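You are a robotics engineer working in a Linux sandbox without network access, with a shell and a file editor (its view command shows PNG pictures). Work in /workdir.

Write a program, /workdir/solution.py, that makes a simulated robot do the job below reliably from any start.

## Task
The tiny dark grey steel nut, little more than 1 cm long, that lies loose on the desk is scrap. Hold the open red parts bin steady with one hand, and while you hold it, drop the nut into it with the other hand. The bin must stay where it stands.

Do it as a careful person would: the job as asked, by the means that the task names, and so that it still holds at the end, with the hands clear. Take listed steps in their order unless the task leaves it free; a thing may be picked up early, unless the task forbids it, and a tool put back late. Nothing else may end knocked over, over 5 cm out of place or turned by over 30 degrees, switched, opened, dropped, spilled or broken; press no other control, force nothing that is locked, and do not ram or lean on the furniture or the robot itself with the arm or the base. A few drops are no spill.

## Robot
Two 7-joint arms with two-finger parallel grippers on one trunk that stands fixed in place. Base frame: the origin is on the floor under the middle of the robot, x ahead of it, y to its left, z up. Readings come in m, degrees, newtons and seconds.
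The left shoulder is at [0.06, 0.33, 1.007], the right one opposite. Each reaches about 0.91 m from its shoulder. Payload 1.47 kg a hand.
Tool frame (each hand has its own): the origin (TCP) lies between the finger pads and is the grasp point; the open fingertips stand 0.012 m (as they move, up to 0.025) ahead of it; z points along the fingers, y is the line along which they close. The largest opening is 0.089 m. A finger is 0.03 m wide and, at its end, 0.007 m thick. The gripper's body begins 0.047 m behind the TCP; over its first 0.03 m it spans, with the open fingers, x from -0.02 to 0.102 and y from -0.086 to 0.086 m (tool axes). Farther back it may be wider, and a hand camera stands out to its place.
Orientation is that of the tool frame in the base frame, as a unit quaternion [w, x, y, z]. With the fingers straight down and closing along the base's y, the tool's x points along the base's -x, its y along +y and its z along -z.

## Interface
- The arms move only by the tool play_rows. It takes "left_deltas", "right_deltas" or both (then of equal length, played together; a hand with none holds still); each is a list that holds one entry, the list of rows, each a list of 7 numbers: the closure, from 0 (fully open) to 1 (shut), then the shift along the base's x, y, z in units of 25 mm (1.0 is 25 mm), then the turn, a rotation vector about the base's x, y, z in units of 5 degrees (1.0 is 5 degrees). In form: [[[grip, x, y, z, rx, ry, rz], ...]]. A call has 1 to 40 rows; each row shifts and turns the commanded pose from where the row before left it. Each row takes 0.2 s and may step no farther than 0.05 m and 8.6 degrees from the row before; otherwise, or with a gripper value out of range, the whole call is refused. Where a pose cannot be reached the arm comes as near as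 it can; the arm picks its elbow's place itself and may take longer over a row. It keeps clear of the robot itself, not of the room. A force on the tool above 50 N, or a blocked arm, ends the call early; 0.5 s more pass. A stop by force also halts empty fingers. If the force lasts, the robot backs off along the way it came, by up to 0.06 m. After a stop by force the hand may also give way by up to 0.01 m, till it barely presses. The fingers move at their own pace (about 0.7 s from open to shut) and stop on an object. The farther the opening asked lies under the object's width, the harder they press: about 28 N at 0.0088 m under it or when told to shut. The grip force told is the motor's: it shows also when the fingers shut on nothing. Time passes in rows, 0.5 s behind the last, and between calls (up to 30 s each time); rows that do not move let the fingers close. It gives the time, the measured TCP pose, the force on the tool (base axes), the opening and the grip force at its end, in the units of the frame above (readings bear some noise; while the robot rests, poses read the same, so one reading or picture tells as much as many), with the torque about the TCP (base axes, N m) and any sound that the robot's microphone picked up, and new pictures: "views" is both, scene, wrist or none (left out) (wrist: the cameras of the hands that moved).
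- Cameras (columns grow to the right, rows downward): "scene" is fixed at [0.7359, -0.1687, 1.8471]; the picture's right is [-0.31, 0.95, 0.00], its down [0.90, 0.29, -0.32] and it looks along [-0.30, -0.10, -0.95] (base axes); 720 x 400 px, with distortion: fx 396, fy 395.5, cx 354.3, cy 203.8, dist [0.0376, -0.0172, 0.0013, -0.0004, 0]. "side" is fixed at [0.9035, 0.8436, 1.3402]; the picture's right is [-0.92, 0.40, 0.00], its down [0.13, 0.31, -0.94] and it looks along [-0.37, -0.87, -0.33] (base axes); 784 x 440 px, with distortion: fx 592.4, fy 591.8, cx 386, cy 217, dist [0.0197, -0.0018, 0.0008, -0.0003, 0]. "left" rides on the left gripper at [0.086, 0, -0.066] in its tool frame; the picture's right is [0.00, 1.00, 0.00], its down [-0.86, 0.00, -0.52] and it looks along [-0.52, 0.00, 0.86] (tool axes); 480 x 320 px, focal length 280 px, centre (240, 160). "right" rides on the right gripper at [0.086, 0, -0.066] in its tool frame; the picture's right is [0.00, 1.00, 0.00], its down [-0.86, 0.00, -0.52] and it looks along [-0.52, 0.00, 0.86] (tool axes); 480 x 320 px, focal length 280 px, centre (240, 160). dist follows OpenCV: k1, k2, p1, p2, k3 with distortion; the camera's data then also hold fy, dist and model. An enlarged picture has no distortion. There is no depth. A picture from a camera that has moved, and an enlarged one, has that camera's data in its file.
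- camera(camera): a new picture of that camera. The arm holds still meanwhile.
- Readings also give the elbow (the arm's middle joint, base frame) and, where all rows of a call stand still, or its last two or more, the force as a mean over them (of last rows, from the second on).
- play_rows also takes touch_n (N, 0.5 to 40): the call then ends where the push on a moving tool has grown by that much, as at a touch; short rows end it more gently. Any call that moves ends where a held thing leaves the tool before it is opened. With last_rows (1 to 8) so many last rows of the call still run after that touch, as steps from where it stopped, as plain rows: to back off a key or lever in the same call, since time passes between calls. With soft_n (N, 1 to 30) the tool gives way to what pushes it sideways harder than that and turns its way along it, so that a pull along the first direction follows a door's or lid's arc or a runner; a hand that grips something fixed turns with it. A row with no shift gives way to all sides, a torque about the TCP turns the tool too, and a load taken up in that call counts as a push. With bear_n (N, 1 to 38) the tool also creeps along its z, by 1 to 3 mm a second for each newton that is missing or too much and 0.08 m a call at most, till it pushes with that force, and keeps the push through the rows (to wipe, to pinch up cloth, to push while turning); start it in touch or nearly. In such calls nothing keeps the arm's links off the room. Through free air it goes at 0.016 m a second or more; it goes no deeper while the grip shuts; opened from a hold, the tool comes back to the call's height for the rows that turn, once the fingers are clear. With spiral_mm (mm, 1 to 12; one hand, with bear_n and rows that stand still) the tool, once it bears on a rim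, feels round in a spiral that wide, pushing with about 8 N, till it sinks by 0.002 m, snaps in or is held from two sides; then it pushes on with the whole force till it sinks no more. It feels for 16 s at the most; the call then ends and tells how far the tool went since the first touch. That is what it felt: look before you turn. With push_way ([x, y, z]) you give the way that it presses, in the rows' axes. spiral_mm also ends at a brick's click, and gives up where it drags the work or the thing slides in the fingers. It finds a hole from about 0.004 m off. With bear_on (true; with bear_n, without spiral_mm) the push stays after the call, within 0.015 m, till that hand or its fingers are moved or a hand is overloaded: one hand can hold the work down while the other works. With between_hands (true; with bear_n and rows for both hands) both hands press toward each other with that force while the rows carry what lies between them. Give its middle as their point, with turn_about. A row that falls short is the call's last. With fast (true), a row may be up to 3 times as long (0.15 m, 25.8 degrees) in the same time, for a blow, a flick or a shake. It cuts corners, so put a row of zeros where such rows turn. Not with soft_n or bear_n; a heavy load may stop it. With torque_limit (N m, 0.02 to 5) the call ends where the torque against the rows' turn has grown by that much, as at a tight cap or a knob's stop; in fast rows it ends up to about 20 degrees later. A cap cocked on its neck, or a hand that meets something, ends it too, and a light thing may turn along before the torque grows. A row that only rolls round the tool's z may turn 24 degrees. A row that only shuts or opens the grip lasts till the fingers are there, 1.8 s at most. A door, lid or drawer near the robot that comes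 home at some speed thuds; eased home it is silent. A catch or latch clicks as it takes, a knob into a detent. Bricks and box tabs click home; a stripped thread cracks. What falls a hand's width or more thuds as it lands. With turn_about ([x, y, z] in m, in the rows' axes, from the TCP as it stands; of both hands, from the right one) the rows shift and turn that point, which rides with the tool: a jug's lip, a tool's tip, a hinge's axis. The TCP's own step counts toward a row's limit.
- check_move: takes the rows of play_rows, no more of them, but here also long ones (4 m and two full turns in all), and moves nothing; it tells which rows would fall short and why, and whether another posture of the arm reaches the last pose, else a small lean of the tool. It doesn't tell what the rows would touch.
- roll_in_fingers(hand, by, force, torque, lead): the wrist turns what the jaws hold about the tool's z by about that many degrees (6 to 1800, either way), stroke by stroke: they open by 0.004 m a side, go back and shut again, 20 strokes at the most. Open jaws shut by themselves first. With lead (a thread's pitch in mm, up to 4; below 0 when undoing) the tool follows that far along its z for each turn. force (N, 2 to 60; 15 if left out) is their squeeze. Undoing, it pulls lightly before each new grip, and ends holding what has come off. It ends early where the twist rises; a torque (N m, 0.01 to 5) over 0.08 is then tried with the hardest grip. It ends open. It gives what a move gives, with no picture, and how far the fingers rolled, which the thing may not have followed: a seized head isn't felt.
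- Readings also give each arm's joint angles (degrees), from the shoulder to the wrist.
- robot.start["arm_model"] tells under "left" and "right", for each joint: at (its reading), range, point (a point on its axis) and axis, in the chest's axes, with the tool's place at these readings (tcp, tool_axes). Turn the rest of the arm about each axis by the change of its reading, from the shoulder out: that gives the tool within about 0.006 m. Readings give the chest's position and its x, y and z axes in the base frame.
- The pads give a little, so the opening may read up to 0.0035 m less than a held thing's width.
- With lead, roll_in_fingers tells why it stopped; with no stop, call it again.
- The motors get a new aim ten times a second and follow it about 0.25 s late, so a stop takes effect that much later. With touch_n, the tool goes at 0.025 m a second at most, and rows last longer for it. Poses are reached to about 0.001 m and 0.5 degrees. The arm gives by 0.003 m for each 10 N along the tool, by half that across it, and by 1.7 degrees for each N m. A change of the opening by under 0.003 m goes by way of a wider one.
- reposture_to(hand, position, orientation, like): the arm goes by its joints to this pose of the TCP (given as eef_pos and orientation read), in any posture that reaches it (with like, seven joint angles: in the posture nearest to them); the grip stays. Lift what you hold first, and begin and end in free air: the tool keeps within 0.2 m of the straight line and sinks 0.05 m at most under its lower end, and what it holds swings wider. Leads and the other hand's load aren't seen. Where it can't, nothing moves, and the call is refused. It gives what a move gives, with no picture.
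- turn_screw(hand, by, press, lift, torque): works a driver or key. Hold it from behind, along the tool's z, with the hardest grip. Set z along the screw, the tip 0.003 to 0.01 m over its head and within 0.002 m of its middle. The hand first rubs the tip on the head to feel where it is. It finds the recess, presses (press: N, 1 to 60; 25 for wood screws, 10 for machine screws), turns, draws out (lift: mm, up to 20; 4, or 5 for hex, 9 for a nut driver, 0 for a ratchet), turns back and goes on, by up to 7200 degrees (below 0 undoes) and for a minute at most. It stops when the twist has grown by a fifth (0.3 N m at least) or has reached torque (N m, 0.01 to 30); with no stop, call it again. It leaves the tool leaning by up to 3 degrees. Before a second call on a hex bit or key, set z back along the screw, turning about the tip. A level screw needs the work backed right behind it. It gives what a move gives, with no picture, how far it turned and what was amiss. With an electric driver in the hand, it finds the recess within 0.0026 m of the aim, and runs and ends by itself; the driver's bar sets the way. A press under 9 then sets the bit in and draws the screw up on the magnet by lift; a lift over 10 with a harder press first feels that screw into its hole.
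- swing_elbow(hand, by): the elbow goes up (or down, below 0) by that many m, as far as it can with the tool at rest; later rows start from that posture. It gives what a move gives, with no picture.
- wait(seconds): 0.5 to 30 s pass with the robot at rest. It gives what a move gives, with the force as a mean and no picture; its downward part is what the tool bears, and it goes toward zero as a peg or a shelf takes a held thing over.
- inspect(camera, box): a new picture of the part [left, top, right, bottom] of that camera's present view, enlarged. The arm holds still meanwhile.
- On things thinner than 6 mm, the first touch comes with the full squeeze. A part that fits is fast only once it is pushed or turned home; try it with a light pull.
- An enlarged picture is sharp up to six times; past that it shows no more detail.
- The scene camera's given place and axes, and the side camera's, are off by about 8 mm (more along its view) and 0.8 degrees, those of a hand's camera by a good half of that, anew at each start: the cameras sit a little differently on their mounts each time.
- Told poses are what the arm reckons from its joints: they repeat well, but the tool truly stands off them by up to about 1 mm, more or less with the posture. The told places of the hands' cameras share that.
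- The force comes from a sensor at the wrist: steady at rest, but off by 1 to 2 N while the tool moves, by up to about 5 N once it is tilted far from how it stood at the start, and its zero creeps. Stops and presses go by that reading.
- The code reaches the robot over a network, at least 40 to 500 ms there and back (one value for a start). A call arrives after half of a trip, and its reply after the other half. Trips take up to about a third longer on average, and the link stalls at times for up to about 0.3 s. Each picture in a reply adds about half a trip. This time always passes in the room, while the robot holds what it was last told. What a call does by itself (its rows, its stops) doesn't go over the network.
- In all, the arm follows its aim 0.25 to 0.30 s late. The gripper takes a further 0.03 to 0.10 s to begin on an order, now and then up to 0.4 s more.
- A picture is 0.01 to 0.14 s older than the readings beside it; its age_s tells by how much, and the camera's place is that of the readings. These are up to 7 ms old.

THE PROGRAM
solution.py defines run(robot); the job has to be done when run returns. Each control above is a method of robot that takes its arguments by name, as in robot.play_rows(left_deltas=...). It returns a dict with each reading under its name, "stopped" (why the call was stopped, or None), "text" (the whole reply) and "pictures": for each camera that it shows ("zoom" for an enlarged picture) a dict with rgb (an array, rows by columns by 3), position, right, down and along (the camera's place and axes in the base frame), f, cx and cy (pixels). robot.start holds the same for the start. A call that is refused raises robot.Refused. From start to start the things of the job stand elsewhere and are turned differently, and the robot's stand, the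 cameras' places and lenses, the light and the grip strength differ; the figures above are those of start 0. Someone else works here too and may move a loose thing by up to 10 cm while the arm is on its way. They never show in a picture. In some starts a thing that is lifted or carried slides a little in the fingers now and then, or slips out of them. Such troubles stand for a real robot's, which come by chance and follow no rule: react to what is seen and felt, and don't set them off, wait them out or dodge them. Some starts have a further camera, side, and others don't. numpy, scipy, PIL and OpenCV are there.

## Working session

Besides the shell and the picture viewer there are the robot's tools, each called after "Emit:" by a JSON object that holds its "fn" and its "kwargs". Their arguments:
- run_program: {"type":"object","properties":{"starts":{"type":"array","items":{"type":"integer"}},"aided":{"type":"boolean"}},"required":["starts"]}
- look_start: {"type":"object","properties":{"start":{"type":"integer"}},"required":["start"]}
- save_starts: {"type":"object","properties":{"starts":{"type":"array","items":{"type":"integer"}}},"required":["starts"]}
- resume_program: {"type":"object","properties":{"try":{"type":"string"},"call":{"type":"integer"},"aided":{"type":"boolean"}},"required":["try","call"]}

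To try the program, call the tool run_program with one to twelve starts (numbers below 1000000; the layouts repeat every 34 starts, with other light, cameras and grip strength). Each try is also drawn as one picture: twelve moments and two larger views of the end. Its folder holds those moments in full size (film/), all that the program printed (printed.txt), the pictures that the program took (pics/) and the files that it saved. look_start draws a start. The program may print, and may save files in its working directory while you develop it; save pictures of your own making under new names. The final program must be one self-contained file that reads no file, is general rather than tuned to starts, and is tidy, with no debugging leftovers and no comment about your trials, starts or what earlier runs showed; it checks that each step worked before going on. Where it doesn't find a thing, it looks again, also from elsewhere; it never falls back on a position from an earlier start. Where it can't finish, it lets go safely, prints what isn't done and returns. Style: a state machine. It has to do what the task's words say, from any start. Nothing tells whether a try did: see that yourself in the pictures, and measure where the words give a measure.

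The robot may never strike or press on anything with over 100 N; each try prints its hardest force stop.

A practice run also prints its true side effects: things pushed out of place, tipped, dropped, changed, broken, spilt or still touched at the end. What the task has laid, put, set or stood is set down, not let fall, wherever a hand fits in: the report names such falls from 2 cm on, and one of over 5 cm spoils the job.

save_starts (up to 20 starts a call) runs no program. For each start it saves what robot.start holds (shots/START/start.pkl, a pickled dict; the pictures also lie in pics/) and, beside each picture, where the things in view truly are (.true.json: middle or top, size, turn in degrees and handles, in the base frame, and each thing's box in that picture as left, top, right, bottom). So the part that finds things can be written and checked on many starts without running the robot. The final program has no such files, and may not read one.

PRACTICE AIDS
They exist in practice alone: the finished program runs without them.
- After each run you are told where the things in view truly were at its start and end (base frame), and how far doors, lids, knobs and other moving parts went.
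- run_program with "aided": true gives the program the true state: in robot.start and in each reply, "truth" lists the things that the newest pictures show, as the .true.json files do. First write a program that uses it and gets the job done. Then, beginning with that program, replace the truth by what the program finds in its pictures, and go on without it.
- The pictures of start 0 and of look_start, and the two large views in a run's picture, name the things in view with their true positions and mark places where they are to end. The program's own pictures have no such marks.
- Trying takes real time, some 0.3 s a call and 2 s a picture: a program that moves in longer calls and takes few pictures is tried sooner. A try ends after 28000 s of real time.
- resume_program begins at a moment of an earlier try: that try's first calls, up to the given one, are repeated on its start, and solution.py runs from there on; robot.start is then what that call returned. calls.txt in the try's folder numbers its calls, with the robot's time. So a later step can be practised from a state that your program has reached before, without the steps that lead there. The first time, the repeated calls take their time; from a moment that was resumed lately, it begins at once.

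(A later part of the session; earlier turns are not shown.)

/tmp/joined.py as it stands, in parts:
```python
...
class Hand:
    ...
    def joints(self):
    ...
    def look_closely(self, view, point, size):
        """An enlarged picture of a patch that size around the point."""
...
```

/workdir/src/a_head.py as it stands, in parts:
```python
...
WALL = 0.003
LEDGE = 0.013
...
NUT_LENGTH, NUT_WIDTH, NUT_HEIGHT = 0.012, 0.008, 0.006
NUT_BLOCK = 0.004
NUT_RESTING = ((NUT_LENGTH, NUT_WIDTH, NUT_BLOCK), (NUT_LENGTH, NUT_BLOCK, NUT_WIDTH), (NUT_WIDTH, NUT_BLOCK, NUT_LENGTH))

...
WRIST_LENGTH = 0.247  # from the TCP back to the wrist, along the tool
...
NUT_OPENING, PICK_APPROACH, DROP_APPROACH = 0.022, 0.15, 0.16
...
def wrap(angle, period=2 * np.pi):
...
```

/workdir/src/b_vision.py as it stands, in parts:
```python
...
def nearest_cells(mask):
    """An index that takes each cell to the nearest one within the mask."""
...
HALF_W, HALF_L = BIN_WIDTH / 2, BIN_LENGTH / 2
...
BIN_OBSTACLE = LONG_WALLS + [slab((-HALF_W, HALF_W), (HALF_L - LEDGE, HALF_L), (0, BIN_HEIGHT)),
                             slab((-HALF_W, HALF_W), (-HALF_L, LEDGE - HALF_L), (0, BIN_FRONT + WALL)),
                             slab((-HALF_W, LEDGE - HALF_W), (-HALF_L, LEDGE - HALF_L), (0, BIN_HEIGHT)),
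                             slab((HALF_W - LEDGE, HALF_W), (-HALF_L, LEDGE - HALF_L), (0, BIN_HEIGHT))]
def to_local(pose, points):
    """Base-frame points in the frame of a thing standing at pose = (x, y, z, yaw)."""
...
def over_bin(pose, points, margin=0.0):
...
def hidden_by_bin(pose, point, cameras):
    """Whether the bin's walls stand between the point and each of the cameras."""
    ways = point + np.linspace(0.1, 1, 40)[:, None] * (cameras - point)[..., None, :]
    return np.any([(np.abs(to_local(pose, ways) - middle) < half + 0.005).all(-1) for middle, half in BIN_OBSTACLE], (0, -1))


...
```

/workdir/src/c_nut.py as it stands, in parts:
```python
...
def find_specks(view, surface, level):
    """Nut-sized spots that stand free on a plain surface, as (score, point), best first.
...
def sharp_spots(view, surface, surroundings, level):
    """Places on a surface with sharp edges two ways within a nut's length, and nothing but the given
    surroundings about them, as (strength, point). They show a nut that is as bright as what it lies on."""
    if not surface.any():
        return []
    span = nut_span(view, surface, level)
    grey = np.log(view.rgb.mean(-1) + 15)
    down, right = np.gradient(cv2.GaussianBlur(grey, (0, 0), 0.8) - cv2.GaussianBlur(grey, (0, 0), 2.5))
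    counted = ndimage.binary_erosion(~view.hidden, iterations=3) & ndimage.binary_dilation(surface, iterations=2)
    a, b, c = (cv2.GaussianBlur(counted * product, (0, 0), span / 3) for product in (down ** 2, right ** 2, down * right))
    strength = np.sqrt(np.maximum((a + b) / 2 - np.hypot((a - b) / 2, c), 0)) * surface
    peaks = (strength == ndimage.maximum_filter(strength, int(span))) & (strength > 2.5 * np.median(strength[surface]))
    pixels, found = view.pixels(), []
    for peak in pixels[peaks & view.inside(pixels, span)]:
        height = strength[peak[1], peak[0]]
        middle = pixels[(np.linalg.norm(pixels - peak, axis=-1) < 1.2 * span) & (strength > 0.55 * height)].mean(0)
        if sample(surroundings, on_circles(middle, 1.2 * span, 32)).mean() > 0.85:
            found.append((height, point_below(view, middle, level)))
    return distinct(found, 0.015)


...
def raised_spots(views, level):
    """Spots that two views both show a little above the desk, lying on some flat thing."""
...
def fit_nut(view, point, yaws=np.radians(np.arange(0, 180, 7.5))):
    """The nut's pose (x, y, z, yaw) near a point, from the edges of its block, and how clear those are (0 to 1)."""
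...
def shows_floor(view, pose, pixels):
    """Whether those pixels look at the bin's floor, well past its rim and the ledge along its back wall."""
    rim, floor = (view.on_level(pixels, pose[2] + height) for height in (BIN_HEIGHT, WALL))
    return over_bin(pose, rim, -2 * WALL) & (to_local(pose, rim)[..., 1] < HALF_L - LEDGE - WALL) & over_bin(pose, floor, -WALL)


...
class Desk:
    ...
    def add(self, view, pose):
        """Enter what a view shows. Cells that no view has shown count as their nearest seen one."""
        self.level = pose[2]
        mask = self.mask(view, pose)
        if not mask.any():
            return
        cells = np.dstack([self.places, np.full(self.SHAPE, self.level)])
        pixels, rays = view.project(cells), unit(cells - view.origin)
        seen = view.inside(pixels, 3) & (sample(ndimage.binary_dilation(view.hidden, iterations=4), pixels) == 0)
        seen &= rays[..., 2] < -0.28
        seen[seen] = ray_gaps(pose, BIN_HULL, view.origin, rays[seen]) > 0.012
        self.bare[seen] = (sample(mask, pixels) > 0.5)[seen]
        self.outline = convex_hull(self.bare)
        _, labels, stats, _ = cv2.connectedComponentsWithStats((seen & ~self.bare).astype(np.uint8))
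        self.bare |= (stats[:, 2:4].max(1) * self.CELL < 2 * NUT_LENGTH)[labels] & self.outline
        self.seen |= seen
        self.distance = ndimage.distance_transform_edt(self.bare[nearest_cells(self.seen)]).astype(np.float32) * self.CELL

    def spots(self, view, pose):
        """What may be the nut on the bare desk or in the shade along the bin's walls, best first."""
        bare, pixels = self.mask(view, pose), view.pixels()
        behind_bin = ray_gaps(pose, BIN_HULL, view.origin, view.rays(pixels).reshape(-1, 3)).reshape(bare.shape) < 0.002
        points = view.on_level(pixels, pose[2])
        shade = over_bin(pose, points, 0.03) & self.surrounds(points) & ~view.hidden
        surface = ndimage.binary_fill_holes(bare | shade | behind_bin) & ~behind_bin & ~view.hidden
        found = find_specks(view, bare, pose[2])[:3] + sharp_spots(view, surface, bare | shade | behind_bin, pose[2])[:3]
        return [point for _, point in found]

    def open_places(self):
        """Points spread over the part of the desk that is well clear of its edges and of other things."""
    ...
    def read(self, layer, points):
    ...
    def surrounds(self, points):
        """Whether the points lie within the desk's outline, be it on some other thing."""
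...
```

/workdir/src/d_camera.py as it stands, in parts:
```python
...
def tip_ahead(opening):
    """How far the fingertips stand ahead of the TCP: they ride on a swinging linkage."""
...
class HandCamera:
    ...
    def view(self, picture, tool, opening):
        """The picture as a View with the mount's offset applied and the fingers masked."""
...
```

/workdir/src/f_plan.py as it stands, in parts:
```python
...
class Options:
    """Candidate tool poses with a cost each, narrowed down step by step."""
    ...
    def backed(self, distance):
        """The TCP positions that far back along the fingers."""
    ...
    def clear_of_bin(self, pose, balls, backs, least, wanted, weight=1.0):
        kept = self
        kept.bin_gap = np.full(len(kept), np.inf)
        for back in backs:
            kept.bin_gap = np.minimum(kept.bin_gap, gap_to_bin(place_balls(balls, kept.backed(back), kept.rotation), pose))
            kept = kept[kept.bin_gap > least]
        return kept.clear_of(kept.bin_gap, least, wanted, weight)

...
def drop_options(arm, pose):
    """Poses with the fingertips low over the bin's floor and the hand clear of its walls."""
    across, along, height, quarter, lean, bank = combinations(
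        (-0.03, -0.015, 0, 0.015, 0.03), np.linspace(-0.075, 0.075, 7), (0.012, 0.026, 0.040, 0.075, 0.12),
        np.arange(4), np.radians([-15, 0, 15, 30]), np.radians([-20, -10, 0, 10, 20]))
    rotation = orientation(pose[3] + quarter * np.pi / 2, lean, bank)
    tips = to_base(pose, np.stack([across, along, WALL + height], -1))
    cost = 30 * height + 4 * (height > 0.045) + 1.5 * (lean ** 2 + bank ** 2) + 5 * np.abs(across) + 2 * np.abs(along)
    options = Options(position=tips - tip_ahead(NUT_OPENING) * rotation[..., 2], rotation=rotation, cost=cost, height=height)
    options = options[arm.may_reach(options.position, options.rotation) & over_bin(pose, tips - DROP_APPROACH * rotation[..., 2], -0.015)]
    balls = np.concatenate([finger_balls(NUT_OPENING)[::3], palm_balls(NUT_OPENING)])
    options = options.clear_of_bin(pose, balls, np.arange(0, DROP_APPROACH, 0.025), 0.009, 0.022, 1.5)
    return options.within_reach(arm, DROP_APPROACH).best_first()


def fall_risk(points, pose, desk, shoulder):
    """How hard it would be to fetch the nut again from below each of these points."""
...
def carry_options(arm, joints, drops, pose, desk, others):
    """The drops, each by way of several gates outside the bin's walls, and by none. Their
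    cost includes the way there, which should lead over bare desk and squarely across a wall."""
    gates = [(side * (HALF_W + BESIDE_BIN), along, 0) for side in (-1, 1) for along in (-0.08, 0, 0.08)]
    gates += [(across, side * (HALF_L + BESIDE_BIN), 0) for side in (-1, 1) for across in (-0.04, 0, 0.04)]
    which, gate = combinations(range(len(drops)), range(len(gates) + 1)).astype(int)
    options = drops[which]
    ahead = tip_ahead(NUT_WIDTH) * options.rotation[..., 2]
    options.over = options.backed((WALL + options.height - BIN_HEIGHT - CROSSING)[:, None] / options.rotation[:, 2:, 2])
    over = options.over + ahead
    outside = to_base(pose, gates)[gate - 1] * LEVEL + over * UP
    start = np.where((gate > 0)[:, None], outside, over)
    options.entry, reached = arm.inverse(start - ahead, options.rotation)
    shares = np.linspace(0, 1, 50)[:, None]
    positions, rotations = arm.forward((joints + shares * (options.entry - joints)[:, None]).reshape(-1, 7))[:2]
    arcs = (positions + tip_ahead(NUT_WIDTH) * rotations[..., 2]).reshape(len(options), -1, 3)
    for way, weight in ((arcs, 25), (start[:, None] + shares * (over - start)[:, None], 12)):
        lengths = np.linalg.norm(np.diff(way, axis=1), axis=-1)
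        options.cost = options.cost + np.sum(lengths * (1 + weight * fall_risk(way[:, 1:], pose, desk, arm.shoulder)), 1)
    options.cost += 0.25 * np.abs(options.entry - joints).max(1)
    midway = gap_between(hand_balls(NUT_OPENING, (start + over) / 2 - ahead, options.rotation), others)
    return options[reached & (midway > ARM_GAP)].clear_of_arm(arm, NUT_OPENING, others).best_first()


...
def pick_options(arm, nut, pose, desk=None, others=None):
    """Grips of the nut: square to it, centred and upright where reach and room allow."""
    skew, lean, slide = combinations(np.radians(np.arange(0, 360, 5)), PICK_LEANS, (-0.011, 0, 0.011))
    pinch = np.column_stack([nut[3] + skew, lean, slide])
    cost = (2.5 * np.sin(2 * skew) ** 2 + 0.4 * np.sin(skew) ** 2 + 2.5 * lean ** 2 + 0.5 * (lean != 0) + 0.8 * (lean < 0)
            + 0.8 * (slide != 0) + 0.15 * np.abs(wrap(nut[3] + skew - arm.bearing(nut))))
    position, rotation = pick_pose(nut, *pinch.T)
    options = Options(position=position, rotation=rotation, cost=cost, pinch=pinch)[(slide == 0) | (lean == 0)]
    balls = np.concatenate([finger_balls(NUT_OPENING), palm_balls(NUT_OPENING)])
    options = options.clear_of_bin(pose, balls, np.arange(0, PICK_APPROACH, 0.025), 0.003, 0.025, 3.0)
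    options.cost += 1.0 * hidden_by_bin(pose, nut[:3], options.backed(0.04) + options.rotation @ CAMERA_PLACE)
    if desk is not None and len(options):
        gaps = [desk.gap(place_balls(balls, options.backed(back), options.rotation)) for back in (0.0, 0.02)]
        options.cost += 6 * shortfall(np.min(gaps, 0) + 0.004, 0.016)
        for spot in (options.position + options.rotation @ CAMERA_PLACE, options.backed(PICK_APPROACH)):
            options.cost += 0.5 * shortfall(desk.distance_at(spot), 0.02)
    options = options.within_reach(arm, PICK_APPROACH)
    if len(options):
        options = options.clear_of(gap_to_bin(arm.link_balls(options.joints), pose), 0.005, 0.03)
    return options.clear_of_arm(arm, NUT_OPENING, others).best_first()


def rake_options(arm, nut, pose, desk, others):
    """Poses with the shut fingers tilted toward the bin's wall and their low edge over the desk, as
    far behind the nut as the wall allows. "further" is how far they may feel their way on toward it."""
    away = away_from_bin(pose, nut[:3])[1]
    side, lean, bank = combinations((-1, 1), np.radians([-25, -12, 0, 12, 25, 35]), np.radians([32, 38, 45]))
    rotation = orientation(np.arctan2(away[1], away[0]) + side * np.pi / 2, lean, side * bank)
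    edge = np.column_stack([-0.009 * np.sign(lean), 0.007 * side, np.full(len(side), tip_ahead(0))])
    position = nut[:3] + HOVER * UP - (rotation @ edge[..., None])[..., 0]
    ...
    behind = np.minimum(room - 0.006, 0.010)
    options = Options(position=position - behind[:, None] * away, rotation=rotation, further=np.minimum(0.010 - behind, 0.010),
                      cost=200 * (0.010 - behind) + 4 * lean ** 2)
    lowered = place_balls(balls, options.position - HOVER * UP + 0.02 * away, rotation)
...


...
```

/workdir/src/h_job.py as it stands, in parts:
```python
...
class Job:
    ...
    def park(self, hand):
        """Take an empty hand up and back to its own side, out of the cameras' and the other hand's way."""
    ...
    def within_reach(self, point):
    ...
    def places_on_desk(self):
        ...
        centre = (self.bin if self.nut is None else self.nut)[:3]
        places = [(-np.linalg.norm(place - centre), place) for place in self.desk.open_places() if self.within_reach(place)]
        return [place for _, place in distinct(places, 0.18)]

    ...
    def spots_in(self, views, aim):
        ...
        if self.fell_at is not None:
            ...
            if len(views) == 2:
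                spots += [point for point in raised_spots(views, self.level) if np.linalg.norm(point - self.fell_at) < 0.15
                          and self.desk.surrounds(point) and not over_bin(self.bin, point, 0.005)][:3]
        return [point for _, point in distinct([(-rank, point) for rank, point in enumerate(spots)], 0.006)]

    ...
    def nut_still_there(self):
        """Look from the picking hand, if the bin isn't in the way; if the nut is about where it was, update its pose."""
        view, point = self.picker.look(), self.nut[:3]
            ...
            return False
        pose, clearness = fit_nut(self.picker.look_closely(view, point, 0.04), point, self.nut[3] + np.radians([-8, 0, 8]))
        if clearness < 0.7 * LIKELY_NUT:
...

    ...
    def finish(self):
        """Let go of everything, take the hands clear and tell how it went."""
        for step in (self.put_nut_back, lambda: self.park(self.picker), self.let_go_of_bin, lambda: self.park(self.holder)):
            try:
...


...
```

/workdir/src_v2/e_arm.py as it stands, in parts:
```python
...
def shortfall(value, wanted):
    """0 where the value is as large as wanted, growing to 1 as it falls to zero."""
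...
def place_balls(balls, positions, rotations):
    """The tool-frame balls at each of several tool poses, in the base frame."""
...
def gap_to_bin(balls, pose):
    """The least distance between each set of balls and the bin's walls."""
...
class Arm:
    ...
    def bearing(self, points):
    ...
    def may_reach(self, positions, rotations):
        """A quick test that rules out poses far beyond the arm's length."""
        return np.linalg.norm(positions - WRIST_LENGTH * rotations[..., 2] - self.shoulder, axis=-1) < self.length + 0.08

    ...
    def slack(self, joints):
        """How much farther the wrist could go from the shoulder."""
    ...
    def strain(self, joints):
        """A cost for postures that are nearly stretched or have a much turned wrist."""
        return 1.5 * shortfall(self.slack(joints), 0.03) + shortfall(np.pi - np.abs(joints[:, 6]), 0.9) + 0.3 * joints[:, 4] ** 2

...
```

```bash
cd /workdir && rm -rf src_v3 && cp -r src src_v3 && python3 - <<'E'
def sub(p,a,b):
    s=open(p).read(); assert s.count(a)==1,(p,a,s.count(a)); open(p,'w').write(s.replace(a,b))
A,B,C,E_,F,H=['src/'+n for n in 'a_head.py b_vision.py c_nut.py e_arm.py f_plan.py h_job.py'.split()]
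sub(A,"NUT_RESTING = ((NUT_LENGTH, NUT_WIDTH, NUT_BLOCK), (NUT_LENGTH, NUT_BLOCK, NUT_WIDTH), (NUT_WIDTH, NUT_BLOCK, NUT_LENGTH))",
"""NUT_RESTING = ((NUT_LENGTH, NUT_WIDTH, NUT_BLOCK),  # flat
               (NUT_LENGTH, NUT_BLOCK, NUT_WIDTH),  # on its side
               (NUT_WIDTH, NUT_BLOCK, NUT_LENGTH))  # on end""")
sub(B,"""    ways = point + np.linspace(0.1, 1, 40)[:, None] * (cameras - point)[..., None, :]
    return np.any([(np.abs(to_local(pose, ways) - middle) < half + 0.005).all(-1) for middle, half in BIN_OBSTACLE], (0, -1))""",
"""    ways = to_local(pose, point + np.linspace(0.1, 1, 40)[:, None] * (cameras - point)[..., None, :])
    return np.any([(np.abs(ways - middle) < half + 0.005).all(-1) for middle, half in BIN_OBSTACLE], (0, -1))""")
sub(C,"""    a, b, c = (cv2.GaussianBlur(counted * product, (0, 0), span / 3) for product in (down ** 2, right ** 2, down * right))""",
"""    a, b, c = (cv2.GaussianBlur(counted * term, (0, 0), span / 3) for term in (down ** 2, right ** 2, down * right))""")
sub(C,"""    return over_bin(pose, rim, -2 * WALL) & (to_local(pose, rim)[..., 1] < HALF_L - LEDGE - WALL) & over_bin(pose, floor, -WALL)""",
"""    past_ledge = to_local(pose, rim)[..., 1] < HALF_L - LEDGE - WALL
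    return over_bin(pose, rim, -2 * WALL) & past_ledge & over_bin(pose, floor, -WALL)""")
sub(C,"""        self.distance = ndimage.distance_transform_edt(self.bare[nearest_cells(self.seen)]).astype(np.float32) * self.CELL""",
"""        free = self.bare[nearest_cells(self.seen)]
        self.distance = ndimage.distance_transform_edt(free).astype(np.float32) * self.CELL""")
sub(C,"""        surface = ndimage.binary_fill_holes(bare | shade | behind_bin) & ~behind_bin & ~view.hidden
        found = find_specks(view, bare, pose[2])[:3] + sharp_spots(view, surface, bare | shade | behind_bin, pose[2])[:3]""",
"""        known = bare | shade | behind_bin
        surface = ndimage.binary_fill_holes(known) & ~behind_bin & ~view.hidden
        found = find_specks(view, bare, pose[2])[:3] + sharp_spots(view, surface, known, pose[2])[:3]""")
sub(E_,"""        return np.linalg.norm(positions - WRIST_LENGTH * rotations[..., 2] - self.shoulder, axis=-1) < self.length + 0.08""",
"""        wrists = positions - WRIST_LENGTH * rotations[..., 2]
        return np.linalg.norm(wrists - self.shoulder, axis=-1) < self.length + 0.08""")
sub(E_,"""        return 1.5 * shortfall(self.slack(joints), 0.03) + shortfall(np.pi - np.abs(joints[:, 6]), 0.9) + 0.3 * joints[:, 4] ** 2""",
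"""        twist = shortfall(np.pi - np.abs(joints[:, 6]), 0.9) + 0.3 * joints[:, 4] ** 2
        return 1.5 * shortfall(self.slack(joints), 0.03) + twist""")
sub(F,"""            kept.bin_gap = np.minimum(kept.bin_gap, gap_to_bin(place_balls(balls, kept.backed(back), kept.rotation), pose))""",
"""            gaps = gap_to_bin(place_balls(balls, kept.backed(back), kept.rotation), pose)
            kept.bin_gap = np.minimum(kept.bin_gap, gaps)""")
sub(F,"""    options = Options(position=tips - tip_ahead(NUT_OPENING) * rotation[..., 2], rotation=rotation, cost=cost, height=height)
    options = options[arm.may_reach(options.position, options.rotation) & over_bin(pose, tips - DROP_APPROACH * rotation[..., 2], -0.015)]""",
"""    position = tips - tip_ahead(NUT_OPENING) * rotation[..., 2]
    possible = arm.may_reach(position, rotation) & over_bin(pose, tips - DROP_APPROACH * rotation[..., 2], -0.015)
    options = Options(position=position, rotation=rotation, cost=cost, height=height)[possible]""")
sub(F,"""        options.cost = options.cost + np.sum(lengths * (1 + weight * fall_risk(way[:, 1:], pose, desk, arm.shoulder)), 1)""",
"""        options.cost += np.sum(lengths * (1 + weight * fall_risk(way[:, 1:], pose, desk, arm.shoulder)), 1)""")
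sub(F,"""    cost = (2.5 * np.sin(2 * skew) ** 2 + 0.4 * np.sin(skew) ** 2 + 2.5 * lean ** 2 + 0.5 * (lean != 0) + 0.8 * (lean < 0)
            + 0.8 * (slide != 0) + 0.15 * np.abs(wrap(nut[3] + skew - arm.bearing(nut))))""",
"""    cost = (2.5 * np.sin(2 * skew) ** 2 + 0.4 * np.sin(skew) ** 2 + 0.8 * (slide != 0)
            + 2.5 * lean ** 2 + 0.5 * (lean != 0) + 0.8 * (lean < 0)
            + 0.15 * np.abs(wrap(nut[3] + skew - arm.bearing(nut))))""")
sub(F,"""    options = Options(position=position - behind[:, None] * away, rotation=rotation, further=np.minimum(0.010 - behind, 0.010),
                      cost=200 * (0.010 - behind) + 4 * lean ** 2)""",
"""    options = Options(position=position - behind[:, None] * away, rotation=rotation,
                      further=np.minimum(0.010 - behind, 0.010), cost=200 * (0.010 - behind) + 4 * lean ** 2)""")
sub(H,"""        places = [(-np.linalg.norm(place - centre), place) for place in self.desk.open_places() if self.within_reach(place)]""",
"""        places = [(-np.linalg.norm(place - centre), place)
                  for place in self.desk.open_places() if self.within_reach(place)]""")
sub(H,"""                spots += [point for point in raised_spots(views, self.level) if np.linalg.norm(point - self.fell_at) < 0.15
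                          and self.desk.surrounds(point) and not over_bin(self.bin, point, 0.005)][:3]""",
"""                spots += [point for point in raised_spots(views, self.level)
                          if np.linalg.norm(point - self.fell_at) < 0.15 and self.desk.surrounds(point)
                          and not over_bin(self.bin, point, 0.005)][:3]""")
sub(H,'''"""Look from the picking hand, if the bin isn't in the way; if the nut is about where it was, update its pose."""''',
'''"""Look from the picking hand, unless the bin is in the way; if the nut is still there, update its pose."""''')
sub(H,"""        pose, clearness = fit_nut(self.picker.look_closely(view, point, 0.04), point, self.nut[3] + np.radians([-8, 0, 8]))""",
"""        close_view = self.picker.look_closely(view, point, 0.04)
        pose, clearness = fit_nut(close_view, point, self.nut[3] + np.radians([-8, 0, 8]))""")
sub(H,"""        for step in (self.put_nut_back, lambda: self.park(self.picker), self.let_go_of_bin, lambda: self.park(self.holder)):""",
"""        steps = self.put_nut_back, lambda: self.park(self.picker), self.let_go_of_bin, lambda: self.park(self.holder)
        for step in steps:""")
E
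awk 'length>120 {print FILENAME":"FNR": "length": "$0}' src/*.py; ./build.sh dbg
```

```text
1703 solution.py
```

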